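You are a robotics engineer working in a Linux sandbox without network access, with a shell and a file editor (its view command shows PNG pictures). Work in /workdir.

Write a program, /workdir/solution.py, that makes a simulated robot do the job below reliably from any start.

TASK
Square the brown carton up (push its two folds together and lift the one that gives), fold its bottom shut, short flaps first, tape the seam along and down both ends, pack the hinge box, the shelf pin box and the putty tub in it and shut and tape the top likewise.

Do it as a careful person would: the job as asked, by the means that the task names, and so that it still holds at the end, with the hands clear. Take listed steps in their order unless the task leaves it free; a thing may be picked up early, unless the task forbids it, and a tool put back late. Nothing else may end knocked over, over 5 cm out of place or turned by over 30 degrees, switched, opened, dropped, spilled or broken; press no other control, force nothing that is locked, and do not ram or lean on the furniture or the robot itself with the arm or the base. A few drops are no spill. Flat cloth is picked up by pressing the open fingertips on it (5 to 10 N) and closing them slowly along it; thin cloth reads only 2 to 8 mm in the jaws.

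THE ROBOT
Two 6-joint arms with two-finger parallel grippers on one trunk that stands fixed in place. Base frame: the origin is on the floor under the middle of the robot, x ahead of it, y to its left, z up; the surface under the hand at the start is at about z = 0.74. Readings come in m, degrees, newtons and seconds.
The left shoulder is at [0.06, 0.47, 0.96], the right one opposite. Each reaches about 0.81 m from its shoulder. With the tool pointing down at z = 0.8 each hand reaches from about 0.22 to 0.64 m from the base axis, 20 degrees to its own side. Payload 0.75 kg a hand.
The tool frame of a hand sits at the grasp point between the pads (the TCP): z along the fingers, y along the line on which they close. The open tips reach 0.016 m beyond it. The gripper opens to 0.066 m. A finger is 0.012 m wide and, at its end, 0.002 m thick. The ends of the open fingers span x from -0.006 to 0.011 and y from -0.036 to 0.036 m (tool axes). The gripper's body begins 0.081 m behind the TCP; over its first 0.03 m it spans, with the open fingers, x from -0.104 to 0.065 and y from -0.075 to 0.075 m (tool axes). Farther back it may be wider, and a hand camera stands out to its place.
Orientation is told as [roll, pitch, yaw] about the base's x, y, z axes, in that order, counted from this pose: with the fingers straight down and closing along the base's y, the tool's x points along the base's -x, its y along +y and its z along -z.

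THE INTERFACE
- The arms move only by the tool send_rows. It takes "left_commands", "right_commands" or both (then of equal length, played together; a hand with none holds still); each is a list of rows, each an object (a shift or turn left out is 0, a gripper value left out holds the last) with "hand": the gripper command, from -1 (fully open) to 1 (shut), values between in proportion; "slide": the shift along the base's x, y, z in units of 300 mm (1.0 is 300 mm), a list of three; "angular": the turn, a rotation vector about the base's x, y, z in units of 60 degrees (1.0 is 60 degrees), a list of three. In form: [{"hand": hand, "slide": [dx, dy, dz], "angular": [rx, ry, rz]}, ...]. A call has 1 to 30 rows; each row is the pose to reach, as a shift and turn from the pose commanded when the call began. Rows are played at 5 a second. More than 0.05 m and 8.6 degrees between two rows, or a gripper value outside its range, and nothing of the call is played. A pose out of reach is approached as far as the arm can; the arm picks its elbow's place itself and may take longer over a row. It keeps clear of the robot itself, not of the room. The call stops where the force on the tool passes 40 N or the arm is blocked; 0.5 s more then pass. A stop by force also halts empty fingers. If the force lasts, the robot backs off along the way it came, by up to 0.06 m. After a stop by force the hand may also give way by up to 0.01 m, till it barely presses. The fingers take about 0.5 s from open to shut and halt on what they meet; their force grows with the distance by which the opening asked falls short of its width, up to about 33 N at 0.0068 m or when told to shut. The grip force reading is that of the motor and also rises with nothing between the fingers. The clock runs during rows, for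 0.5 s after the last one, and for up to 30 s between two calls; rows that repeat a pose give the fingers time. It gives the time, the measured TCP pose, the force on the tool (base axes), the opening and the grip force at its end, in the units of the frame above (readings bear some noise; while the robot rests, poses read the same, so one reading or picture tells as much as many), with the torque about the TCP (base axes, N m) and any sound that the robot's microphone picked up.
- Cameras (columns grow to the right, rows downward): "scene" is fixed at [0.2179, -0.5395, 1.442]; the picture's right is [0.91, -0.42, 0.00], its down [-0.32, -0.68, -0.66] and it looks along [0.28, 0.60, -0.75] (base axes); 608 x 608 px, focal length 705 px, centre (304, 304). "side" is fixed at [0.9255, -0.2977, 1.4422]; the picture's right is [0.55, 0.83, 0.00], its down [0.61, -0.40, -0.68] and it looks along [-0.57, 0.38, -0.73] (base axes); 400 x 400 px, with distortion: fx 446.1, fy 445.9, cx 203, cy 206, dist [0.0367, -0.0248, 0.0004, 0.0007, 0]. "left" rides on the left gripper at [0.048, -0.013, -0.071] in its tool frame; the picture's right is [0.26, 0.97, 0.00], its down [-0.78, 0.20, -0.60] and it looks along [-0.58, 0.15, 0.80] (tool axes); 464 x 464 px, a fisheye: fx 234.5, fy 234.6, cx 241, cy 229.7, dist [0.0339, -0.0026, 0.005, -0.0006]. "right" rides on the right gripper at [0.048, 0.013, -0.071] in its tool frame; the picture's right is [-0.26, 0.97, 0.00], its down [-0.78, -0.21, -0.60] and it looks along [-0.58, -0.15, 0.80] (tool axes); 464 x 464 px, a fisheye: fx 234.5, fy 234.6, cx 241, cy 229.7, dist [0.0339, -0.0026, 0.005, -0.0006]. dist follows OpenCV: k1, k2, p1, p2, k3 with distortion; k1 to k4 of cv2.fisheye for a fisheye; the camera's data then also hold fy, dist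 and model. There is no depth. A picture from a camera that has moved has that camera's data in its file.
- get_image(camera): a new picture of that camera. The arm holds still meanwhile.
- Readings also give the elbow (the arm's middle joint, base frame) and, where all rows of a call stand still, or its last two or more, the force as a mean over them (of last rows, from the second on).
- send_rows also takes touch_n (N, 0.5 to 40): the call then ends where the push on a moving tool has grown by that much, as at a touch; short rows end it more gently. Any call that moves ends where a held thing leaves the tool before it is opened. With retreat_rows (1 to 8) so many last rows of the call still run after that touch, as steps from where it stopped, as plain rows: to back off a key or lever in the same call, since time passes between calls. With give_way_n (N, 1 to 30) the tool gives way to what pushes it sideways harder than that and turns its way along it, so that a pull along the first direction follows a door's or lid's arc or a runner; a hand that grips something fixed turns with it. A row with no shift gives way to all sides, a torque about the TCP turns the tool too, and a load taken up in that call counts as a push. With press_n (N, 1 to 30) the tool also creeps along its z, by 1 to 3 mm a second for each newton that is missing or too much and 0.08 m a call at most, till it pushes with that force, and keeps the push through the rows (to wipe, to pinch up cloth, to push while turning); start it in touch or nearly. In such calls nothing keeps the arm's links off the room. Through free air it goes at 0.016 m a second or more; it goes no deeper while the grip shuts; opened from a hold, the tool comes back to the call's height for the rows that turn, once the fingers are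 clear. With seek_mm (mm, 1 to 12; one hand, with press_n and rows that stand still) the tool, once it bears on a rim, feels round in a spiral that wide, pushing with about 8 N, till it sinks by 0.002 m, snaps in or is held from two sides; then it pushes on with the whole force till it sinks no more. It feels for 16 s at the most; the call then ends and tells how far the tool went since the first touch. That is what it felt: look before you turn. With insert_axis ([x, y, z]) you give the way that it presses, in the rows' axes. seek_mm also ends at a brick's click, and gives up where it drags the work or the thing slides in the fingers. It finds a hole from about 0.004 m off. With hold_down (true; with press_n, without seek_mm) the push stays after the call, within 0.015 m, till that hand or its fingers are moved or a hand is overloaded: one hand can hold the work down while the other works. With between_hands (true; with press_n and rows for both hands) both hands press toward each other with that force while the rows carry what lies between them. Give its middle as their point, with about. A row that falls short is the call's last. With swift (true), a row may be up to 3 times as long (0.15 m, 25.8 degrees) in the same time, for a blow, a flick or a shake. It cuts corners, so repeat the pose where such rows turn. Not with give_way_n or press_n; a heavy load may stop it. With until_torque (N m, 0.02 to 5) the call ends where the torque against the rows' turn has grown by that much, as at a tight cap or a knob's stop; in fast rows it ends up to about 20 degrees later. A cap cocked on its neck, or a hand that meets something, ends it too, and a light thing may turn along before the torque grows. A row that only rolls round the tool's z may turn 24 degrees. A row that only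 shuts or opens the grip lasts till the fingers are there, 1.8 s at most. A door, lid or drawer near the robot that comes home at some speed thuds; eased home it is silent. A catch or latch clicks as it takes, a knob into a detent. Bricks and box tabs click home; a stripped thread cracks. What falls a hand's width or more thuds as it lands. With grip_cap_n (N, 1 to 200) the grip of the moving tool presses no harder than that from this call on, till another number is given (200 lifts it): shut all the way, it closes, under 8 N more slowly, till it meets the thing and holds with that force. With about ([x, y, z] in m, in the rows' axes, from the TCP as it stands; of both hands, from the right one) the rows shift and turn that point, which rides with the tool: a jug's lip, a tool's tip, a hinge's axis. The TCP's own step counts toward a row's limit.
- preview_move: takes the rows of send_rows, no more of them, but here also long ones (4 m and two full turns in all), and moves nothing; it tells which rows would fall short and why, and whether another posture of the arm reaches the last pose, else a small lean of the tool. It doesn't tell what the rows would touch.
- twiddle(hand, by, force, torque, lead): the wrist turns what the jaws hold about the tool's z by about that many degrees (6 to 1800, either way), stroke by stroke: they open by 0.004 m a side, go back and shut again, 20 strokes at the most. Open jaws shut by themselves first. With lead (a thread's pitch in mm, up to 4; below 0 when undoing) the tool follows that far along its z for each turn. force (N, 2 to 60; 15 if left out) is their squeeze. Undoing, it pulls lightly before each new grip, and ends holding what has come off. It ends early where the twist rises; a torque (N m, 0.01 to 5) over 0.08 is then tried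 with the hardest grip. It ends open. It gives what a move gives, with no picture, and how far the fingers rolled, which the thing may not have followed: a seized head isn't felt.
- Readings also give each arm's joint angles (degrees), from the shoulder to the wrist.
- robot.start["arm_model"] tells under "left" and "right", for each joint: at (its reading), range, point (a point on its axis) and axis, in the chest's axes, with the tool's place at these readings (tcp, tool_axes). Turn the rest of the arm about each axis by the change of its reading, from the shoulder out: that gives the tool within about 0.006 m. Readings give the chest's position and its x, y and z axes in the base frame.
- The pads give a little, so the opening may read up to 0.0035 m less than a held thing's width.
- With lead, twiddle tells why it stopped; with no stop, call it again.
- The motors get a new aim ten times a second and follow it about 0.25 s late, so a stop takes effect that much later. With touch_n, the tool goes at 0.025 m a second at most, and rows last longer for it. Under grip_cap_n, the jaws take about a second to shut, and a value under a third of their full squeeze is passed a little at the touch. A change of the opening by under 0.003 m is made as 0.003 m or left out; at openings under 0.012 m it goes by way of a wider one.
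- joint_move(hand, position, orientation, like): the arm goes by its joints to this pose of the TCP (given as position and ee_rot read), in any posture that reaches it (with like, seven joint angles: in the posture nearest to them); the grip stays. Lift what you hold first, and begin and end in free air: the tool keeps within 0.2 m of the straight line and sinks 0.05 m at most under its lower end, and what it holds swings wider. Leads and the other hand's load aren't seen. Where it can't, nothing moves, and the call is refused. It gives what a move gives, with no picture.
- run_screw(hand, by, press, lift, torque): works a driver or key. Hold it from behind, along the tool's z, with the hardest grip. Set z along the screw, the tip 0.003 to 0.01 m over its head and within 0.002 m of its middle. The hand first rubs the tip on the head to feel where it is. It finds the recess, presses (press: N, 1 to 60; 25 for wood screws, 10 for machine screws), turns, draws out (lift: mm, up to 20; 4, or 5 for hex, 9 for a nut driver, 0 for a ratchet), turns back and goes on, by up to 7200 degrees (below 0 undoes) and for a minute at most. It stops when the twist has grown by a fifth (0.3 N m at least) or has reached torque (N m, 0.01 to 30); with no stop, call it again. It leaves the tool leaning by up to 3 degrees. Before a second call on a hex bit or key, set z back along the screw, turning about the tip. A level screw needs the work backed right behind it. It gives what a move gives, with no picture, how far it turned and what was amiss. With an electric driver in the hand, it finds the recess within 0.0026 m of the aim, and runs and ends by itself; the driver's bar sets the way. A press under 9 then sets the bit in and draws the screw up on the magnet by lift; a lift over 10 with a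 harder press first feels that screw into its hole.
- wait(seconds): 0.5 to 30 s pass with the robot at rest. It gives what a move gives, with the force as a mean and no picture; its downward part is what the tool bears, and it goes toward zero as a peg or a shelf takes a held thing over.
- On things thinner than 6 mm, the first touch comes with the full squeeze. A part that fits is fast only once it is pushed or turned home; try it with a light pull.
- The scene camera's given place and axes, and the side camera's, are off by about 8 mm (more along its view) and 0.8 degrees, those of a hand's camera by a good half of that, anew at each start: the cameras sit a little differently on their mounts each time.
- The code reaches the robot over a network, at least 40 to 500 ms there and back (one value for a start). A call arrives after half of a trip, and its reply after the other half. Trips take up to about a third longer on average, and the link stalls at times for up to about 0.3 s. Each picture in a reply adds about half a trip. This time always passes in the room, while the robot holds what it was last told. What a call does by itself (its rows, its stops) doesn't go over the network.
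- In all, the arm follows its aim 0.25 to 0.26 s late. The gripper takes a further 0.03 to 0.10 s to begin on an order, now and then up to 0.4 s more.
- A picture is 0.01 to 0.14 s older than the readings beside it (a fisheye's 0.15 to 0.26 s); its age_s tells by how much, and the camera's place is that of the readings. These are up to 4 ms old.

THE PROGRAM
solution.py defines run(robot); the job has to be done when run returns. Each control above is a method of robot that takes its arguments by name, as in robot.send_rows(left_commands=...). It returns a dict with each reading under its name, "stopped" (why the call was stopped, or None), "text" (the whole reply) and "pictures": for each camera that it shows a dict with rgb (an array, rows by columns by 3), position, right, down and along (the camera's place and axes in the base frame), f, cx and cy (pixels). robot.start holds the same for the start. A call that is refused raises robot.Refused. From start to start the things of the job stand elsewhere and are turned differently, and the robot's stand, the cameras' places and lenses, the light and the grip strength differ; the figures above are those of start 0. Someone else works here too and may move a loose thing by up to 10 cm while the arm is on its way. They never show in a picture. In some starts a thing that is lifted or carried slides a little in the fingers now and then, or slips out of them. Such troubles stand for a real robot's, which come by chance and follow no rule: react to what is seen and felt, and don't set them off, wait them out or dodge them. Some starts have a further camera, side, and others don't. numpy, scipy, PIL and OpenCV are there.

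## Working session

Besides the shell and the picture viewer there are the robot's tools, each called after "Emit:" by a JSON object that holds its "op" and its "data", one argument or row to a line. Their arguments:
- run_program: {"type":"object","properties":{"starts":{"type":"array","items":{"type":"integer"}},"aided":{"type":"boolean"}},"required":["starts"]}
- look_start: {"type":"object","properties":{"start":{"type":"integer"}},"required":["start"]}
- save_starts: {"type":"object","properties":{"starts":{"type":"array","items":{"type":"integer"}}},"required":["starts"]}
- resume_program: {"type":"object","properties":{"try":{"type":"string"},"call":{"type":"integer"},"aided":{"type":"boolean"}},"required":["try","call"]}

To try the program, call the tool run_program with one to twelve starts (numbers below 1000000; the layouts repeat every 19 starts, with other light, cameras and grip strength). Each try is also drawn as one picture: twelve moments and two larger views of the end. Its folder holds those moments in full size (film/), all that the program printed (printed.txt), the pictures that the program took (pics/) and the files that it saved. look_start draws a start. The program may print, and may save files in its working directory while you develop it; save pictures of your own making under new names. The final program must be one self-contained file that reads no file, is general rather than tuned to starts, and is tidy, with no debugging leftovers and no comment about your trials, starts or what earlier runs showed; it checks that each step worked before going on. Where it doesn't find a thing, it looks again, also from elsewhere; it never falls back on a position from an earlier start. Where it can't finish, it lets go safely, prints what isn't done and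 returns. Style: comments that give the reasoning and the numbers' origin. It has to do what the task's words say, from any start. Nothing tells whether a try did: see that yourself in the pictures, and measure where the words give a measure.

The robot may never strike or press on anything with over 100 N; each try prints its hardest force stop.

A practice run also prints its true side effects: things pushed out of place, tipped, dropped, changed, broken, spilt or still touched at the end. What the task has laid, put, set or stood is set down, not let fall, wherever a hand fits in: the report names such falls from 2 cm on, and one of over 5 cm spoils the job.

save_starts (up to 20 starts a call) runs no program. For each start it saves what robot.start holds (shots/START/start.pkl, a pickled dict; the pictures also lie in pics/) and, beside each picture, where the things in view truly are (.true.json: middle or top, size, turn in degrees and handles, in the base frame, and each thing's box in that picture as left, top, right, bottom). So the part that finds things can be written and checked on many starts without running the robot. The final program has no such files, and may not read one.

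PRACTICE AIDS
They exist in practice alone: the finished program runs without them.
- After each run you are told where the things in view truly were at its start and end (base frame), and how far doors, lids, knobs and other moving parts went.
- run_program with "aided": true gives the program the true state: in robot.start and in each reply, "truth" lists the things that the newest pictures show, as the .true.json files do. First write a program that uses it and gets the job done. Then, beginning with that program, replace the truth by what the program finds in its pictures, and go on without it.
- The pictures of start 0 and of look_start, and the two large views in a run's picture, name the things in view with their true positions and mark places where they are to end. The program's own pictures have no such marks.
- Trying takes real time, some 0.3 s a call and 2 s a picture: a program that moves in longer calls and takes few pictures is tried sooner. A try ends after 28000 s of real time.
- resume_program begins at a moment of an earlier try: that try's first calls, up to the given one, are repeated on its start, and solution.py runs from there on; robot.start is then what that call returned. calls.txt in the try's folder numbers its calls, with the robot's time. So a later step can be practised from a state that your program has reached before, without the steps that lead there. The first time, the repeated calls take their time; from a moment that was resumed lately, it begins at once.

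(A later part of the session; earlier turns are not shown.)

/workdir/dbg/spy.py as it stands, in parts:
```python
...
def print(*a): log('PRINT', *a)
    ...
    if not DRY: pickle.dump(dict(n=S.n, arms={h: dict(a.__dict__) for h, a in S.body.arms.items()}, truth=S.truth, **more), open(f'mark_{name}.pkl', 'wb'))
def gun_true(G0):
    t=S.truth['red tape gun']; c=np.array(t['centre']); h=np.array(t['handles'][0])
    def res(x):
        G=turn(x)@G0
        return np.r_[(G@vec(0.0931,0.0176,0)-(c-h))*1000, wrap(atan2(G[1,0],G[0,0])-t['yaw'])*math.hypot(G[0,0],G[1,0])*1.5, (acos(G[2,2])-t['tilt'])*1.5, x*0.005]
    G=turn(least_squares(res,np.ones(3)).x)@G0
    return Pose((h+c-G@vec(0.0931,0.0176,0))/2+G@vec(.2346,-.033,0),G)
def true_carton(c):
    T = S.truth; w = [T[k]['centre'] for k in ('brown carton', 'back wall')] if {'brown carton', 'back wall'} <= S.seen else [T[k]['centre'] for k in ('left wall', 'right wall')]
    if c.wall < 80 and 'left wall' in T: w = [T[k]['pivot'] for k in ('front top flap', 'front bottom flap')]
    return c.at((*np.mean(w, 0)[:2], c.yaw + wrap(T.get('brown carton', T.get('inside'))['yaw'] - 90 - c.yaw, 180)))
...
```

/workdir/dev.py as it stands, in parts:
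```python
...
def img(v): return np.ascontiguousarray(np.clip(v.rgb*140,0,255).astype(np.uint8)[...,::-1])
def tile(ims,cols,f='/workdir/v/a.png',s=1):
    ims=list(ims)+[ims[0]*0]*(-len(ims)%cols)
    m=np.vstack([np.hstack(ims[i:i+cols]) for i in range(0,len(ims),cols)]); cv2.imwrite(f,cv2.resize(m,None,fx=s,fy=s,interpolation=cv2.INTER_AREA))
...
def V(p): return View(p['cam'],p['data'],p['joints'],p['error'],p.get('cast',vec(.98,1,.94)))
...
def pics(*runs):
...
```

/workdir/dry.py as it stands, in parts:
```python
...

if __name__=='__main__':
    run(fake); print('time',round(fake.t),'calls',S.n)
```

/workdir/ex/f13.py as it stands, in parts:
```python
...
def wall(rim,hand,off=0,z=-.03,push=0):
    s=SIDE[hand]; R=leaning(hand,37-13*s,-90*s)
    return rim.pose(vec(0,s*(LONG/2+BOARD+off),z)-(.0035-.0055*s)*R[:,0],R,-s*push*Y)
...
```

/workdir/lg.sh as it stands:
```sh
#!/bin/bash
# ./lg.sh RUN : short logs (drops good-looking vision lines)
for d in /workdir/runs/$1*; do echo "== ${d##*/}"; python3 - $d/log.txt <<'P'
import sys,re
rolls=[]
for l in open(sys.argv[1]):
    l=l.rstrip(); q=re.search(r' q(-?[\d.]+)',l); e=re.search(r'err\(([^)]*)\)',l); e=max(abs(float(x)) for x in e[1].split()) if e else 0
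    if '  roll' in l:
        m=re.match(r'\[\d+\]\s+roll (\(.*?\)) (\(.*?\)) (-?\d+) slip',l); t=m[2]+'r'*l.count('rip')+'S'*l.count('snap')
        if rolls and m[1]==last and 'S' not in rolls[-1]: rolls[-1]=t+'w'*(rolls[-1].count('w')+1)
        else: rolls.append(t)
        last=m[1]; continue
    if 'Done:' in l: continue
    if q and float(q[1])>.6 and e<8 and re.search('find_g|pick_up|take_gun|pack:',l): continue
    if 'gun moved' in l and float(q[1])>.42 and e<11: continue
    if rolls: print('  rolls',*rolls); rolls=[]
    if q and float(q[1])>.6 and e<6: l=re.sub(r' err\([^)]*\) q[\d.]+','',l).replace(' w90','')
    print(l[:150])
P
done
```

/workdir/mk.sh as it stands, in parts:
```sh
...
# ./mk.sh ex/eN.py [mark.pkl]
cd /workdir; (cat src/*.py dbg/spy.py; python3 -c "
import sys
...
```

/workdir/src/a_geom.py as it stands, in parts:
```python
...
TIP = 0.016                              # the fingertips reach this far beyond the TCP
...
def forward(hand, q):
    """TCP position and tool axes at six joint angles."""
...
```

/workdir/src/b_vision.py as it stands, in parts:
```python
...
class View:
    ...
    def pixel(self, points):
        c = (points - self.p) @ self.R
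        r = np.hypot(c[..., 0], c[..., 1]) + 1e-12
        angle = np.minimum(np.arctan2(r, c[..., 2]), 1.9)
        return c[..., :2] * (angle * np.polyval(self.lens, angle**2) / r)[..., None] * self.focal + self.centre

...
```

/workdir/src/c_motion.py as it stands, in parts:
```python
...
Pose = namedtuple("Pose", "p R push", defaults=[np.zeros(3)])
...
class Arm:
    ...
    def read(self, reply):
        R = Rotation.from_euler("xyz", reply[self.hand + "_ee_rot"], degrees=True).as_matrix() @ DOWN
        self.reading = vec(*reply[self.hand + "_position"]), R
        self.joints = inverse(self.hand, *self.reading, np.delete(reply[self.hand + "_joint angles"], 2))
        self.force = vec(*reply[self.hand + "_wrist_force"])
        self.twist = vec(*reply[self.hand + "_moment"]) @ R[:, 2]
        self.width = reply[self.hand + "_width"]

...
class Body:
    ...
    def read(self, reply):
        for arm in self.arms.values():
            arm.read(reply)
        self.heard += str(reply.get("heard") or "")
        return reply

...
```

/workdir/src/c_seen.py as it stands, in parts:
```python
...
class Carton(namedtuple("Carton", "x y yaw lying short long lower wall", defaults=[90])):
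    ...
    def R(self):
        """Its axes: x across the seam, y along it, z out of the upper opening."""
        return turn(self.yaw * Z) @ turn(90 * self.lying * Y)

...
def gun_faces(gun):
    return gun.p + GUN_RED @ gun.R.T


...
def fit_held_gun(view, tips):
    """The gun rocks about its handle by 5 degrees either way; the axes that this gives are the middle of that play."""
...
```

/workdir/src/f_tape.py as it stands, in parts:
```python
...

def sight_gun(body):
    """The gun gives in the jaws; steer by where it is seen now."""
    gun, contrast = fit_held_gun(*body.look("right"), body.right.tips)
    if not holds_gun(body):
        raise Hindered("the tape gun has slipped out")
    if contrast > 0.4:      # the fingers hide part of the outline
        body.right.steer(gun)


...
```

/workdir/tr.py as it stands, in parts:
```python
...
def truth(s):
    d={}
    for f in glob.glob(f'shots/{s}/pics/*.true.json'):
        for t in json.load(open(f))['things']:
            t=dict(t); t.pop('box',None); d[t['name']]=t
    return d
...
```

```bash
cd /workdir; ./lg.sh 064
```

```text
== 064_start13
[22] flat (387 -90) 1 lying s0 l0 w2 err(7 5 1) (-2 -0 -0 3 0 2) (-1 -0 0 4 -3 2)
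[25] find_gun:3 (586 -367) 11 q0.80 err(12 9 0)
[28] find_good:3 hinge box (349 281 776) q0.58 err(-1 -4 -12)
[38] square_up:2 (387 -90) 1 lying s0 l0 w-0 err(7 5 1) q0.82 W=2
[71] square_up:6 (371 47) -0 lying s0 l0 w92 err(5 7 1) q0.76
[80] shift:16 (371 -8) 0 lying s0 l0 w90 err(6 4 1) q0.74 W=88
[91] tip_over:16 (379 -10) 1  s0 l0 w90 err(6 3 1) q0.58 W=86
[99] fold_shut:13 (379 -12) 1  s45 l0 w90 err(6 3 0) q0.72 LB=55 RB=56 W=87
[111] fold_shut:13 (375 -9) 5  s40 l25 BB=25 FB=26 LB=84 RB=84
[123] fold_shut:13 (377 -7) 9  s85 l50 BB=51 FB=50 LB=87 RB=87
[132] shift:16 (375 -12) 43  s85 l50 w90 err(6 4 0) q0.77 BB=50 FB=50 LB=87 RB=87
[135] find_gun:3 (585 -368) 10 q0.81 err(11 8 -0)
[139] take_gun:5 (585 -367) 10 q0.75 err(10 9 0)
  rolls (-2 -146 -59) (7 -125 -67)wwww (7 -18 36)rr (20 -94 30)r
[167]     tape_up_first_end:5 gun moved (12 -1 -30) q0.51 err(4 3 -17)
  rolls (-14 -96 21) (-11 -86 11) (-8 -66 11)r (-15 -2 12)r (-21 124 -0)S (-17 147 -11) (-12 127 -13)ww (-11 129 -62)r (-12 132 -54)S (-10 167 -63) (10 -161 68)
[194]     lay_gun_down:10 gun moved (17 1 -40) q0.41 err(12 13 -36)
[203] seal:13 (376 -13) 44  s90 l80
[207] BARE [9, 10, 11, 12, 13]
[210] find_gun:3 (583 -367) 11 q0.81 err(10 7 0)
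[214] take_gun:5 (583 -366) 11 q0.76 err(10 7 -0)
  rolls (3 -142 -59) (12 -126 -67)wwww (13 -114 8)rr (20 -85 32)rS
[238]     tape_up_first_end:5 gun moved (11 -1 -33) q0.45 err(4 9 -21)
  rolls (-6 -93 19) (-8 -82 11)r (-4 -61 11)r (-3 -3 11)rr (-10 122 1)rrr (-7 147 -13) (-4 127 -16)ww (-6 126 -60)rr (-6 132 -56)S (-9 167 -62) (21 -159 68)
[264]     lay_gun_down:10 gun moved (18 1 -41) q0.39 err(11 11 -34)
[273] seal:13 (378 -17) 44  s90 l80
[277] BARE []
[286] shift:16 (373 -8) -0  s40 l85
[296] tip_over:16 (338 -7) -0 lying s0 l0 w91
[309] tip_over:16 (372 -9) 0  s0 l0
[313] find_good:3 hinge box (349 282 776) q0.58 err(-1 -3 -12)
[326] STOP put_in:4<pack:9 stopped in row 17 (left hand): the force on the tool passed its limit at 44 N (the readings are from
[326] PRINT Backing off: stopped in row 17 (left hand): the force on the tool passed its limit at 44 N (the readings are from after the stop); the com
[327] KEY withdraw:6<attempt:7 left hand out of reach, appr : row 15 (row 15: the arm is stretched; short by 0.006 m and 0.0 degrees)
[341] packed hinge(7 53 765)t0
[366] packed hinge(7 52 765)t0 shelf(34 -3 759)t0
[390] packed hinge(7 53 765)t0 shelf(35 -3 759)t0 putty(41 -69 767)t0
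[393] STOP crease_short_flaps:3<fold_shut:12 stopped in row 10 (right hand): the arm was blocked (hand on something outside); the commanded pose
[393] PRINT Backing off: stopped in row 10 (right hand): the arm was blocked (hand on something outside); the commanded pose is now the measured one
[399] fold_shut:13 (382 -13) 11  s0 l0 FT=38
[405] STOP crease_short_flaps:3<fold_shut:12 stopped in row 10 (right hand): the arm was blocked (hand on something outside); the commanded pose
[405] PRINT Backing off: stopped in row 10 (right hand): the arm was blocked (hand on something outside); the commanded pose is now the measured one
[411] fold_shut:13 (413 -21) 14  s0 l0 w90 err(4 6 1) q0.74 FT=38
[421] shift:16 (427 -8) 0  s0 l0 FT=37
[432] shift:16 (380 -9) -0  s0 l0 w90 err(6 3 1) q0.67 FT=37
[436] STOP crease_short_flaps:3<fold_shut:12 stopped in row 12 (left hand): the arm was blocked (hand on something outside); the commanded pose i
[436] PRINT Backing off: stopped in row 12 (left hand): the arm was blocked (hand on something outside); the commanded pose is now the measured one
[442] fold_shut:13 (417 -3) -3  s0 l0 FT=37
[453] shift:16 (378 -8) -1  s0 l0 FT=37
[457] STOP crease_short_flaps:3<fold_shut:12 stopped in row 11 (left hand): the arm was blocked (hand on something outside); the commanded pose i
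[457] PRINT Backing off: stopped in row 11 (left hand): the arm was blocked (hand on something outside); the commanded pose is now the measured one
[463] fold_shut:13 (412 -5) -3  s0 l0 FT=37
[475] shift:16 (378 -8) -1  s0 l0 FT=37
[479] STOP crease_short_flaps:3<fold_shut:12 stopped in row 11 (left hand): the arm was blocked (hand on something outside); the commanded pose i
[479] PRINT Backing off: stopped in row 11 (left hand): the arm was blocked (hand on something outside); the commanded pose is now the measured one
[485] fold_shut:13 (414 -5) -4  s0 l0 FT=37
[496] shift:16 (377 -8) -1  s0 l0 FT=37
[500] STOP crease_short_flaps:3<fold_shut:12 stopped in row 11 (left hand): the arm was blocked (hand on something outside); the commanded pose i
[500] PRINT Backing off: stopped in row 11 (left hand): the arm was blocked (hand on something outside); the commanded pose is now the measured one
[506] fold_shut:13 (409 -4) -3  s0 l0 FT=37
[517] shift:16 (377 -9) -1  s0 l0 FT=37
[521] STOP crease_short_flaps:3<fold_shut:12 stopped in row 11 (left hand): the arm was blocked (hand on something outside); the commanded pose i
[521] PRINT Backing off: stopped in row 11 (left hand): the arm was blocked (hand on something outside); the commanded pose is now the measured one
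[527] fold_shut:13 (409 -4) -3  s0 l0 FT=37
[529] PRINT Gave up, as the flaps do not stay folded. Not done: fold the top shut; tape the top
== 064_start4
[22] flat (379 -43) 0 lying s0 l0 w2 err(-1 2 0) (-1 -0 0 3 0 -1) (1 0 -0 -2 -0 0)
[31] find_good:3 shelf pin box (436 388 770) q0.89 err(0 0 -12)
[38] square_up:2 (379 -43) 0 lying s0 l0 w0 W=2
[69] square_up:6 (371 92) 0 lying s0 l0
[80] shift:16 (373 38) -0 lying s0 l0 w89 W=88
[91] tip_over:16 (376 38) 0  s5 l0 w90 err(-0 0 0) q0.59 W=86
[101] fold_shut:13 (381 38) 3  s40 l0 LB=56 RB=55 W=87
[114] fold_shut:13 (376 40) 4  s40 l25 BB=26 FB=25 LB=84 RB=84
[124] fold_shut:13 (376 43) 7  s85 l50 BB=49 FB=50 LB=87 RB=87
[133] shift:16 (378 -14) 44  s85 l50 BB=49 FB=49 LB=87 RB=87
  rolls (-6 -143 -61) (1 -126 -71)www (4 -125 -2)rr (9 -98 30) (-4 -100 15) (-1 -85 11)r (-2 -66 11)r (-2 -6 11)rr (2 109 11)rrr (-2 145 -12) (-3 126 -25)ww (-2 126 -60)r (-5 131 -56)S (-6 164 -65) (15 -163 68)
[194]     lay_gun_down:10 gun moved (12 1 -35) q0.42 err(3 7 -16)
[203] seal:13 (380 -17) 44  s90 l85
[207] BARE []
[218] shift:16 (369 39) 0  s40 l80
[228] tip_over:16 (338 39) -0 lying s0 l0
[238] tip_over:16 (378 38) 0  s0 l0
[260] packed hinge(25 66 765)t0
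[284] packed hinge(24 65 765)t0 shelf(22 0 759)t0
[309] packed hinge(25 65 765)t0 shelf(22 0 759)t0 putty(31 -69 767)t0
[318] fold_shut:13 (367 40) 0  s55 l0 LT=56 RT=55
[332] fold_shut:13 (367 41) 0  s85 l25 BT=24 FT=24 LT=83 RT=83
[344] fold_shut:13 (366 44) 2  s85 l50 BT=50 FT=50 LT=87 RT=87
[354] shift:16 (351 -34) 30  s0 l50 BT=50 FT=50 LT=87 RT=87
[363] shift:16 (339 -10) 44  s85 l50 BT=50 FT=50 LT=87 RT=87
  rolls (-2 -140 -59) (-2 -126 -67)www (6 -114 9)rrrS (-1 -92 30)r
[396]     tape_up_first_end:5 gun moved (6 -1 -15) q0.46 err(-1 4 -16)
  rolls (-11 -92 16) (-7 -82 11)r (-13 -62 12)r (-10 -1 12)rr (-10 107 12)rrr (-18 143 -11) (-14 124 -21)w (-15 125 -64) (-16 131 -54)S (-14 158 -61) (13 -162 67)
[422]     lay_gun_down:10 gun moved (15 2 -36) q0.35 err(6 9 -23)
[431] seal:13 (340 -12) 44  s90 l85
[435] BARE [14, 15]
  rolls (2 -140 -59) (2 -127 -68)www (4 -116 6)rrrS (7 -93 30) (2 -96 16) (-2 -82 11)r (-4 -62 11)r (-3 -1 11)rr (-9 128 -2)rrr (-5 144 -14) (-3 127 -25)ww (-2 126 -60)rrS (-4 129 -56)S (-4 166 -61) (18 -154 68)
[492]     lay_gun_down:10 gun moved (13 1 -35) q0.39 err(4 7 -20)
[501] seal:13 (344 -17) 44  s90 l80
[505] BARE []
== 064_start8
[22] flat (378 -45) -0 lying s0 l0 w2 err(-2 -0 -0) (1 -0 0 -3 -0 -5) (1 -0 0 -3 -0 1)
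[25] find_gun:3 (491 -381) -12 q0.24 err(-35 -18 -0)
[34] find_good:3 shelf pin box (337 363 770) q0.89 err(-1 -3 -12)
[37] find_good:3 putty tub (253 366 780) q0.70 err(0 -4 -12)
[41] square_up:2 (378 -45) 0 lying s0 l0 w-2 W=2
[74] square_up:6 (372 86) -1 lying s0 l0 w92
[83] shift:16 (372 33) -0 lying s0 l0 w90 err(-5 0 -0) q0.59
[93] tip_over:16 (383 32) -1  s0 l0 W=88
[102] fold_shut:13 (383 31) -1  s45 l0 LB=56 RB=56 W=88
[116] fold_shut:13 (381 34) 3  s40 l25 BB=25 FB=26 LB=88 RB=88 W=88
[128] fold_shut:13 (381 34) 4  s85 l50 BB=52 FB=52 LB=89 RB=89 W=88
[137] shift:16 (377 -23) 45  s85 l50 BB=52 FB=52 LB=89 RB=89 W=88
[140] find_gun:3 (472 -384) -13 q0.20 err(-54 -21 -0)
  rolls (-11 -141 -60) (-6 -126 -71)wwww (-4 -126 -8)rr (5 -96 26) (0 -98 21) (-7 -82 11)r (-12 -63 11)r (-3 -5 11)rr (1 107 11)rrr (0 146 -16) (2 127 -30)wwww (4 129 -67)r (1 132 -57)S (7 166 -69) (13 -161 62)
[197]     lay_gun_down:10 gun moved (20 2 -46) q0.47 err(6 6 -21)
[198] REFUSED lay_gun_down:11<seal:11 row 17 steps farther than a row can; nothing moved
[198] PRINT Backing off: row 17 steps farther than a row can; nothing moved
[204] REFUSED lay_gun_down:11<seal:11 row 14 steps farther than a row can; nothing moved
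[204] PRINT Backing off: row 14 steps farther than a row can; nothing moved
[209] REFUSED lay_gun_down:11<seal:11 row 9 steps farther than a row can; nothing moved
[209] PRINT Backing off: row 9 steps farther than a row can; nothing moved
[218] seal:13 (379 -26) 45  s60 l85 W=88
[222] BARE []
[226] MOVED red tape gun (302 -219 789) (300 -239 787) t 90 shove:9<shift:15
[232] shift:16 (381 31) 2  s90 l80 w90 err(-3 -2 -0) q0.60 W=88
[233] MOVED red tape gun (300 -239 787) (294 -238 786) t 90 carry:3<tip_over:15
[235] MOVED red tape gun (294 -238 786) (289 -236 788) t 90 carry:6<tip_over:15
[235] KEY carry:6<tip_over:15 the right wrist leant on som :
[237] MOVED red tape gun (289 -236 788) (294 -235 787) t 90 carry:8<tip_over:15
[241] tip_over:16 (358 36) -3 lying s0 l0 w92 W=88
[242] MOVED red tape gun (294 -235 787) (332 -241 793) t 90 carry:3<tip_over:15
[242] STOP carry:3<tip_over:15 stopped in row 24 (right hand): the arm was blocked (hand on something outside); the commanded pose
[242] KEY carry:3<tip_over:15 the right wrist leant on som :
[242] PRINT Backing off: stopped in row 24 (right hand): the arm was blocked (hand on something outside); the commanded pose is now the measured one
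[243] KEY withdraw:6<attempt:7 the right wrist leant on som :
[244] MOVED red tape gun (332 -241 793) (331 -246 789) t 90 withdraw:6<attempt:7
[244] KEY withdraw:6<attempt:7 the right wrist leant on som :
[248] tip_over:16 (357 36) -3 lying s0 l0 w92 W=88
[249] MOVED red tape gun (331 -246 789) (341 -246 798) t 91 carry:3<tip_over:15
[249] KEY carry:3<tip_over:15 the right wrist leant on som :
[249] KEY carry:3<tip_over:15 hardest press of base, trunk : 38 N
[250] STOP settle:8<carry:4 stopped in row 1 (right hand): the arm was blocked (hand on something outside); the commanded pose i
[250] KEY settle:8<carry:4 the right wrist leant on som :
[250] KEY settle:8<carry:4 hardest press of base, trunk : 45 N
[250] PRINT Backing off: stopped in row 1 (right hand): the arm was blocked (hand on something outside); the commanded pose is now the measured one
[251] KEY withdraw:6<attempt:7 the right wrist leant on som :
[251] KEY withdraw:6<attempt:7 hardest press of base, trunk : 45 N
[252] MOVED red tape gun (341 -246 798) (340 -239 789) t 90 withdraw:6<attempt:7
[252] KEY withdraw:6<attempt:7 the right wrist leant on som :
[252] KEY withdraw:6<attempt:7 hardest press of base, trunk : 45 N
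[253] KEY overlook:1<find_carton:3 hardest press of base, trunk : 45 N
[254] KEY pause:1<overlook:3 hardest press of base, trunk : 45 N
[256] tip_over:16 (357 37) -3 lying s0 l0 w92 err(-5 1 -0) q0.55 W=88
[257] MOVED red tape gun (340 -239 789) (344 -235 792) t 95 carry:3<tip_over:15
[257] STOP carry:3<tip_over:15 stopped in row 24 (right hand): the arm was blocked (hand on something outside); the commanded pose
[257] KEY carry:3<tip_over:15 the right wrist leant on som :
[257] KEY carry:3<tip_over:15 hardest press of base, trunk : 45 N
[257] PRINT Backing off: stopped in row 24 (right hand): the arm was blocked (hand on something outside); the commanded pose is now the measured one
[258] MOVED red tape gun (344 -235 792) (342 -237 789) t 90 withdraw:6<attempt:7
[258] KEY withdraw:6<attempt:7 the right wrist leant on som :
[258] KEY withdraw:6<attempt:7 hardest press of base, trunk : 45 N
[259] KEY withdraw:6<attempt:7 hardest press of base, trunk : 45 N
[260] KEY overlook:1<find_carton:3 hardest press of base, trunk : 45 N
[261] KEY pause:1<overlook:3 hardest press of base, trunk : 45 N
[263] tip_over:16 (360 41) -3 lying s0 l0 w93 err(-4 2 -1) q0.60 W=88
[264] STOP carry:3<tip_over:15 stopped in row 24 (right hand): the arm was blocked (hand on something outside); the commanded pose
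[264] KEY carry:3<tip_over:15 the right wrist leant on som :
[264] KEY carry:3<tip_over:15 hardest press of base, trunk : 45 N
[264] PRINT Backing off: stopped in row 24 (right hand): the arm was blocked (hand on something outside); the commanded pose is now the measured one
[265] KEY withdraw:6<attempt:7 the right wrist leant on som :
[265] KEY withdraw:6<attempt:7 hardest press of base, trunk : 45 N
[266] KEY withdraw:6<attempt:7 hardest press of base, trunk : 45 N
[267] KEY overlook:1<find_carton:3 hardest press of base, trunk : 45 N
[268] KEY pause:1<overlook:3 hardest press of base, trunk : 45 N
[270] tip_over:16 (360 41) -2 lying s0 l0 w93 err(-4 2 0) q0.59 W=88
[271] KEY withdraw:6<run:9 hardest press of base, trunk : 45 N
[272] KEY withdraw:6<run:9 hardest press of base, trunk : 45 N
[272] PRINT Gave up, as the carton does not turn over. Not done: pack the hinge box; pack the shelf pin box; pack the putty tub; fold the top shut; ta
== 064_start9
[22] flat (380 -47) -1 lying s0 l0 w2 err(0 -2 -1) (2 0 -0 -3 -2 2) (-0 -0 0 0 0 -1)
[31] find_good:3 shelf pin box (444 388 770) q0.86 err(9 -5 -12)
[38] square_up:2 (380 -47) -0 lying s0 l0 w-0 W=2
[72] square_up:6 (374 85) 0 lying s0 l0
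[81] shift:16 (375 33) -0 lying s0 l0
[94] tip_over:16 (364 32) -2  s5 l0
[103] fold_shut:13 (365 31) -2  s40 l0 LB=56 RB=55
[119] fold_shut:13 (364 33) 3  s85 l25 BB=25 FB=24 LB=83 RB=84
[131] fold_shut:13 (367 37) 8  s85 l50 BB=50 FB=50 LB=87 RB=87
[140] shift:16 (369 -17) 44  s85 l50 BB=50 FB=50 LB=87 RB=87
  rolls (-11 -141 -56) (-4 -126 -65)www (3 -103 12)rr (-3 -88 34)r
[170]     tape_up_first_end:5 gun moved (9 -3 -18) q0.54 err(5 9 -16)
  rolls (-19 -92 25) (-19 -83 11) (-14 -63 11) (-13 1 11)rrS (-15 127 -1)rrr (-10 149 -12) (-5 127 -12)www (-8 127 -54)rr (-10 130 -56)S (-9 171 -63) (11 -145 75)
[196]     lay_gun_down:10 gun moved (15 0 -47) q0.33 err(14 19 -31)
[205] seal:13 (371 -19) 44  s90 l80
[209] BARE [5]
[212] find_gun:3 (281 -290) -178 q0.10 err(-315 29 -0)
[219] take_gun:5 (598 -327) 15 q0.80 err(2 -8 0)
[230]     tape:2 gun moved (3 -1 -20) q0.42 err(2 3 -6)
  rolls (-10 -140 -57) (-3 -127 -63)www (3 -71 17)rr (6 -85 34)r
[249]     tape_up_first_end:5 gun moved (9 -3 -22) q0.56 err(5 9 -13)
  rolls (-21 -92 21) (-15 -79 12) (-13 -60 11) (-15 -1 11)S (-23 126 -2) (-18 148 -11) (-11 127 -15)ww (-15 128 -59) (-15 130 -55)S (-16 165 -59) (10 -153 73)
[274]     lay_gun_down:10 gun moved (14 1 -37) q0.47 err(12 12 -24)
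[283] seal:13 (372 -23) 44  s90 l80
[287] BARE [5]
  rolls (-8 -141 -56) (1 -124 -65)wwww (2 -68 19)rr (2 -85 33)rS (-8 -93 23) (-10 -80 11)r (-10 -60 11)r (-6 0 11)rr (-12 127 -2)rrr (-7 149 -11) (0 126 -14)ww (-0 126 -54)rr (-5 130 -56)S (-6 168 -61) (9 -156 73)
[345]     lay_gun_down:10 gun moved (12 0 -36) q0.43 err(11 13 -16)
[354] seal:13 (376 -28) 44  s90 l80
[358] BARE []
[369] shift:16 (383 32) -0  s90 l65
[382] tip_over:16 (343 34) -1 lying s0 l0
[391] tip_over:16 (377 32) -1  s0 l0
[413] packed hinge(22 60 765)t0
[417] find_good:3 shelf pin box (444 388 770) q0.85 err(9 -5 -12)
[439] packed hinge(23 60 765)t0 shelf(29 -1 759)t0
[447] MOVED putty tub (350 381 772) (442 395 772) t 0 pick_up:6<pack:5
[451] PRINT Backing off: the jaws missed the putty tub
[460] inside True hinge(19 62 765)t0 shelf(26 1 759)t0
[460] packed hinge(23 60 765)t0 shelf(29 -1 759)t0
[469] fold_shut:13 (370 32) -2  s55 l0 LT=56 RT=55
[484] fold_shut:13 (372 34) -0  s85 l25 BT=26 FT=24 LT=84 RT=83
[493] fold_shut:13 (373 38) 2  s85 l50 BT=51 FT=50 LT=87 RT=87
[502] shift:16 (417 24) 40  s85 l50 BT=50 FT=50 LT=87 RT=87
[515] shift:16 (446 -13) 41  s85 l50 BT=50 FT=50 LT=87 RT=87
[528] shift:16 (415 30) 10  s85 l50 BT=50 FT=50 LT=87 RT=87
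[537] shift:16 (446 6) 29  s85 l50 BT=50 FT=50 LT=87 RT=87
[546] shift:16 (392 33) 2  s85 l50 BT=50 FT=50 LT=87 RT=87
[555] shift:16 (437 25) 40  s85 l50 BT=50 FT=50 LT=87 RT=87
[568] shift:16 (440 31) 11  s85 l50 BT=50 FT=50 LT=87 RT=87
[577] shift:16 (422 33) -0  s85 l50 BT=50 FT=50 LT=87 RT=87
[588] shift:16 (378 32) -1  s85 l50 BT=50 FT=50 LT=87 RT=87
[590] PRINT Gave up, as the carton does not go where the hands need it. Not done: tape the top
```

```bash
cd /workdir
sed -i 's/    print(l\[:150\])/    n+=1\n    if n<=int(sys.argv[2]) and "KEY" not in l or "KEY" in l and (k:=k+1)<3: print(l[:130])/; s/^rolls=\[\]/rolls=[]; n=k=0/; s#\$d/log.txt <<#$d/log.txt ${2:-45} <<#; s/    if .Done:. in l: continue/    if "Done:" in l or "Backing off: stopped" in l: continue/' lg.sh
cat dev.py; cat > t24.py <<'E'
from dev import *
exec(open('dbg/spy.py').read().split('def gun_true')[1].split('def true_carton')[0].join(['def gun_true','']).replace("S.truth['red tape gun']","TR"))
def samples():
    global TR
    for D in sorted(glob.glob('runs/06[2-9]*')+glob.glob('runs/07*')):
        for p in pics(D[5:]):
            if p['tag'].startswith('sight_gun'):
                TR=p['truth']['red tape gun']; q,R=forward('right',p['joints']+p['error'][:6]); tips=Pose(q+TIP*R[:,2],R)
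                yield D[5:8]+'/'+D[14:]+':'+str(p['n']),p['tag'].split('<')[1][:6],V(p),tips,gun_true(p['poses']['right'].R)
if __name__=='__main__':
    ims=[]
    for n,tag,v,tips,g in samples():
        if n in('063/5:196','064/13:167','064/9:170','064/4:396','064/8:197','064/9:230'):
            f,q=fit_held_gun(v,tips); im=cv2.resize((v.rgb[:,:,::-1]*255).clip(0,255).astype(np.uint8),None,fx=1,fy=1)
            for G,col in (g,(0,255,0)),(f,(255,255,0)):
                cv2.polylines(im,np.int32(v.pixel(gun_faces(G))),True,col,1); cv2.circle(im,np.int32(v.pixel(G.p[None])[0]),3,col,-1)
            cv2.putText(im,n,(5,20),0,.6,(0,255,255)); ims.append(im)
    cv2.imwrite('v/a.png',np.vstack([np.hstack(ims[:3]),np.hstack(ims[3:])]))
E
python3 t24.py
```

```text
import glob,pickle,sys,time
for f in sorted(glob.glob('/workdir/src/*.py')): exec(compile(open(f).read(),f,'exec'))
import builtins
for _k, _v in list(globals().items()):
    if isinstance(_v, type) and _v.__module__ == __name__: _v.__module__ = 'builtins'; setattr(builtins, _k, _v)
np.set_printoptions(precision=2,suppress=True,linewidth=170)
def rpy2R(rpy): return Rotation.from_euler('xyz', rpy, degrees=True).as_matrix() @ DOWN
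def img(v): return np.ascontiguousarray(np.clip(v.rgb*140,0,255).astype(np.uint8)[...,::-1])
def tile(ims,cols,f='/workdir/v/a.png',s=1):
    ims=list(ims)+[ims[0]*0]*(-len(ims)%cols)
    m=np.vstack([np.hstack(ims[i:i+cols]) for i in range(0,len(ims),cols)]); cv2.imwrite(f,cv2.resize(m,None,fx=s,fy=s,interpolation=cv2.INTER_AREA))
def path_q(hand, poses, q0=None):
    q = vec(40,0,90,0,80,30) if q0 is None else q0; out=[]; far=0
    P=[poses[0]]
    for a,b in zip(poses,poses[1:]): P+=between(a,b,max(1,int(max(np.linalg.norm(turn_of(b.R@a.R.T))/2,np.linalg.norm(a.p-b.p)/.01))))
    for p in P:
        q=inverse(hand,p.p-TIP*p.R[:,2],p.R,q); out.append(q); far=max(far,np.linalg.norm(forward(hand,q)[0]-(p.p-TIP*p.R[:,2])))
    return np.array(out),far
def show_q(tag,hand,poses,q0=None):
    Q,far=path_q(hand,poses,q0)
    print(tag,hand[0],'start',Q[0].round(),'end',Q[-1].round(),'margin',np.minimum(Q-JOINT_MIN,JOINT_MAX-Q).min(0).round(),'min|q6|',np.abs(Q[:,4]).min().round(),'step',np.abs(np.diff(Q,axis=0)).max().round(),'FAR' if far>1e-4 else '')
    return Q[-1]
def V(p): return View(p['cam'],p['data'],p['joints'],p['error'],p.get('cast',vec(.98,1,.94)))
def over(v,faces,vote=None,crop=True):
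    m=next(Sight.masks(type('s',(),{'views':[v]}),faces)); i=img(v) if vote is None else cv2.cvtColor(np.uint8(127+127*vote),cv2.COLOR_GRAY2BGR)
    i[m>cv2.erode(m,np.ones((3,3)))]=(255,0,255) if vote is not None else (0,255,0)
    return cv2.resize(i[0:260,100:360] if crop else i,(400,400),interpolation=cv2.INTER_AREA if not crop else cv2.INTER_LINEAR)
def pics(*runs):
    out=[]
    for D in [D for r in runs for D in sorted(glob.glob(f'runs/{r}'+'*'*('_' not in r)))]:
        if not glob.glob(D+'/pics.pkl'): continue
        P=pickle.load(open(D+'/pics.pkl','rb')); F=sorted([f for f in glob.glob(D+'/pics/*.png') if '/000_' not in f],key=lambda f:int(f.split('/')[-1].split('_')[0]))
        for i,p in enumerate(P):
            if 'rgb' not in p['data']: p['data']['rgb']=cv2.imread(F[i-len(P)])[...,::-1]
            out.append((D[5:],p))
    return out
def gun_true(G0,truth):
    t=truth['red tape gun']; c=np.array(t['centre']); h=np.array(t['handles'][0])
    def res(x):
        G=turn(x)@G0
        return np.r_[(G@vec(0.0931,0.0176,0)-(c-h))*1000, wrap(atan2(G[1,0],G[0,0])-t['yaw'])*math.hypot(G[0,0],G[1,0])*1.5, (acos(G[2,2])-t['tilt'])*1.5, x*0.005]
    G=turn(least_squares(res,np.ones(3)).x)@G0
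    return Pose((h+c-G@vec(0.0931,0.0176,0))/2+G@vec(.2346,-.033,0),G)Traceback (most recent call last):
  File "/workdir/t24.py", line 12, in <module>
    for n,tag,v,tips,g in samples():
                          ~~~~~~~^^
  File "/workdir/t24.py", line 7, in samples
    if p['tag'].startswith('sight_gun'):
       ~^^^^^^^
TypeError: tuple indices must be integers or slices, not str
```

View /workdir/v/a.png

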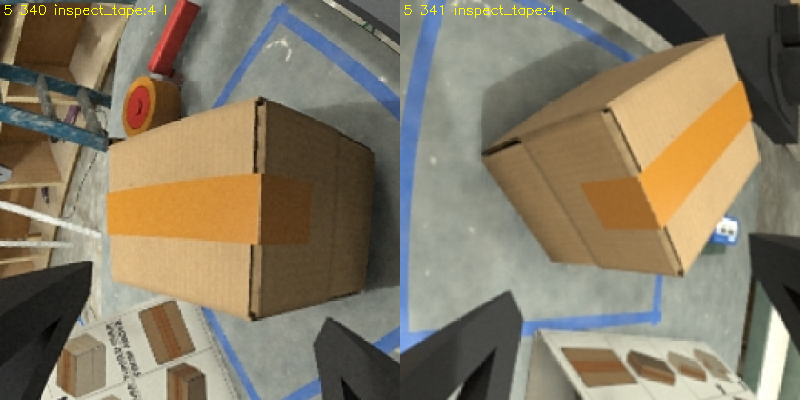

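```bash
cd /workdir; cat > t24.py <<'E'
from dev import *
def samples():
    for D,p in pics(*[f'{n:03}' for n in range(62,99)]):
        if p['tag'].startswith('sight_gun') and p['truth']:
            q,R=forward('right',p['joints']+p['error'][:6]); tips=Pose(q+TIP*R[:,2],R)
            yield D[:3]+'/'+D[9:]+':'+str(p['n']),p['tag'].split('<')[1][:6],V(p),tips,gun_true(p['poses']['right'].R,p['truth'])
if __name__=='__main__':
    ims=[]
    for n,tag,v,tips,g in samples():
        if n in('063/5:196','064/13:167','064/9:170','064/4:396','064/8:197','064/9:230'):
            f,q=fit_held_gun(v,tips); im=img(v)
            for G,col in (g,(0,255,0)),(f,(255,255,0)):
                cv2.polylines(im,np.int32(v.pixel(gun_faces(G))),True,col,1); cv2.circle(im,np.int32(v.pixel(G.p[None])[0]),3,col,-1)
            cv2.putText(im,n,(5,20),0,.6,(0,255,255)); ims.append(im)
    tile(ims,3)
E
python3 t24.py
```

```text
(no output)
```

View /workdir/v/a.png

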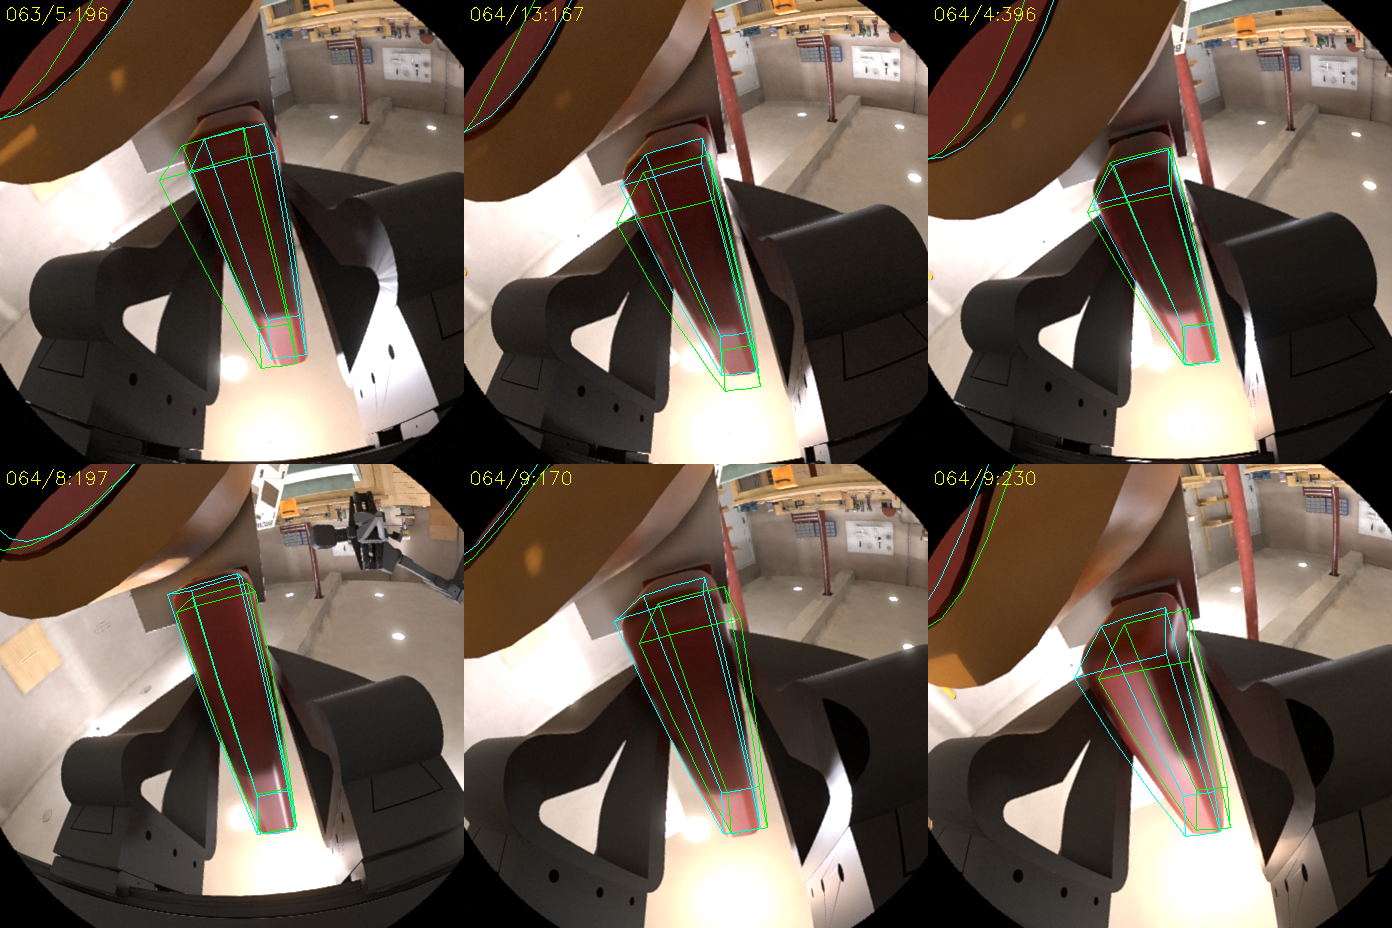

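```bash
cd /workdir; cat > t25.py <<'E'
from dev import *
ims=[]
for D,p in pics('056','057','064'):
    if p['cam']=='left' and ('sight' in p['tag'] or p['tag'].startswith('tape')):
        g=gun_true(p['poses']['right'].R,p['truth']); v=V(p); im=img(v); print(D,p['n'],p['tag'],end='; ')
        for z in -.025,.025: cv2.circle(im,np.int32(v.pixel((g.p+z*g.R[:,2])[None])[0]),2,(0,255,0),-1)
        cv2.putText(im,f"{D} {p['n']}",(5,450),0,.6,(0,255,255)); ims.append(im)
tile([ims[i] for i in (0,1,2,3,5,-2)],3)
E
python3 t25.py | cut -c1-600
```

```text
064_start13 156 tape:5<seal:9; 064_start13 227 tape:5<seal:9; 064_start4 158 tape:5<seal:9; 064_start4 385 tape:5<seal:9; 064_start4 457 tape:5<seal:9; 064_start8 159 tape:5<seal:9; 064_start9 159 tape:5<seal:9; 064_start9 237 tape:5<seal:9; 064_start9 308 tape:5<seal:9; 
```

View /workdir/v/a.png

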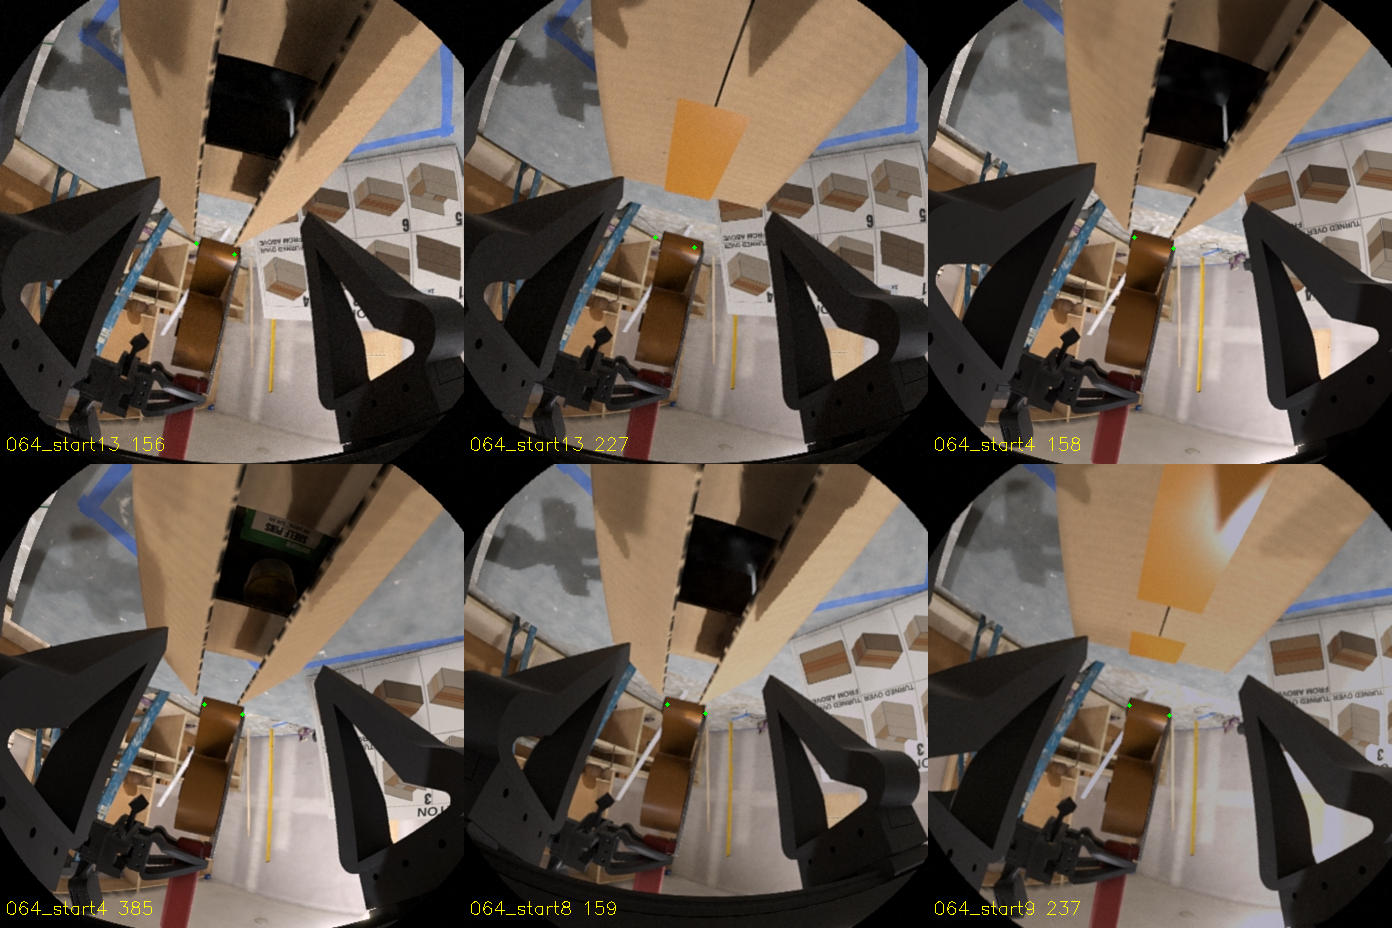

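```bash
cd /workdir; cat t17.py | cut -c1-220; grep -n "def warmth" -A4 src/b_vision.py; ls runs/056*/ runs/057*/ | head -20
```

```text
from dev import *
def amber(rgb):
    return np.maximum((warmth(rgb) - 0.4) / 0.06, red(rgb)).clip(-0.5)
def model(w=.024,z0=0,end=(.012,0,0),handle=True):
    rim = np.r_[disc(ROLL, ROLL_RADIUS), disc(ROLLER, .0125)[::2]]
    F=[(a - w * Z, a + w * Z, b + w * Z, b - w * Z) for a, b in zip(rim, rim[1:])]
    return np.array(list(np.array(F)+z0*Z)+[f[::6] for f in GUN_RED[:6*handle]+ROLLER])-ROLLER
def fit(view,gun,tips,G,mask):
    def slipped(x):
        y=np.zeros(5); y[mask]=x
        R = turn(gun.R @ y[:3])
        return Pose(tips + R @ (gun.p - tips) + gun.R @ vec(y[3], 0, y[4]), R @ gun.R)
    faces=lambda g: g.p+G@g.R.T
    s=Sight([view],amber)
    x=s.fit(lambda x: faces(slipped(x)),[vec(0,p,0,0,0)[mask] for p in range(-20,21,4)],vec(4,3,3,.004,.004)[mask])
    g=slipped(x); return g,s.contrast(faces(g),6),s,faces(g),x
P=[(D,p) for D,p in pics('053','054','055') if p['tag'].startswith('tape:') and p['cam']=='left']
for name,G,mask in [('5dof',model(),[0,1,2,3,4]),('4dof',model(),[0,1,2,4]),('3',model(),[1,2,4]),('nohandle',model(handle=False),[0,1,2,4])]:
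  ims=[]; print(name)
  for D,p in P:
        v=V(p); g0=p['poses']['right']; tips=g0.p+g0.R@(vec(.043,0,-.014)-ROLLER)
        g,q,s,F,x=fit(v,g0,tips,G,mask); T=gun_true(g0.R,p['truth'])
        print((T.R.T@(g.p-T.p)*1000).round().astype(int),turn_of(T.R.T@g.R).round().astype(int),f'{q:.2f}',end='; ')
        ims+= [cv2.resize(over(v,F,crop=False)[170:400,90:250],None,fx=2.4,fy=2.4)]
  print()
  if name=='5dof': tile(ims[:24],4)
61:def warmth(rgb):
62-    """About 0 on the table, 0.3 on card, over 0.45 on tape; shade changes it little."""
63-    return (rgb[..., 0] - rgb[..., 2]) / (rgb[..., 0] + rgb[..., 2] + 0.1)
64-
65-
runs/056_start5/:
calls.pkl
calls.txt
film
film.png
log.txt
mark_130.pkl
mark_held.pkl
pics
pics.pkl
printed.txt
solution.py

runs/057_start5/:
calls.pkl
calls.txt
film
film.png
log.txt
mark_130.pkl
```

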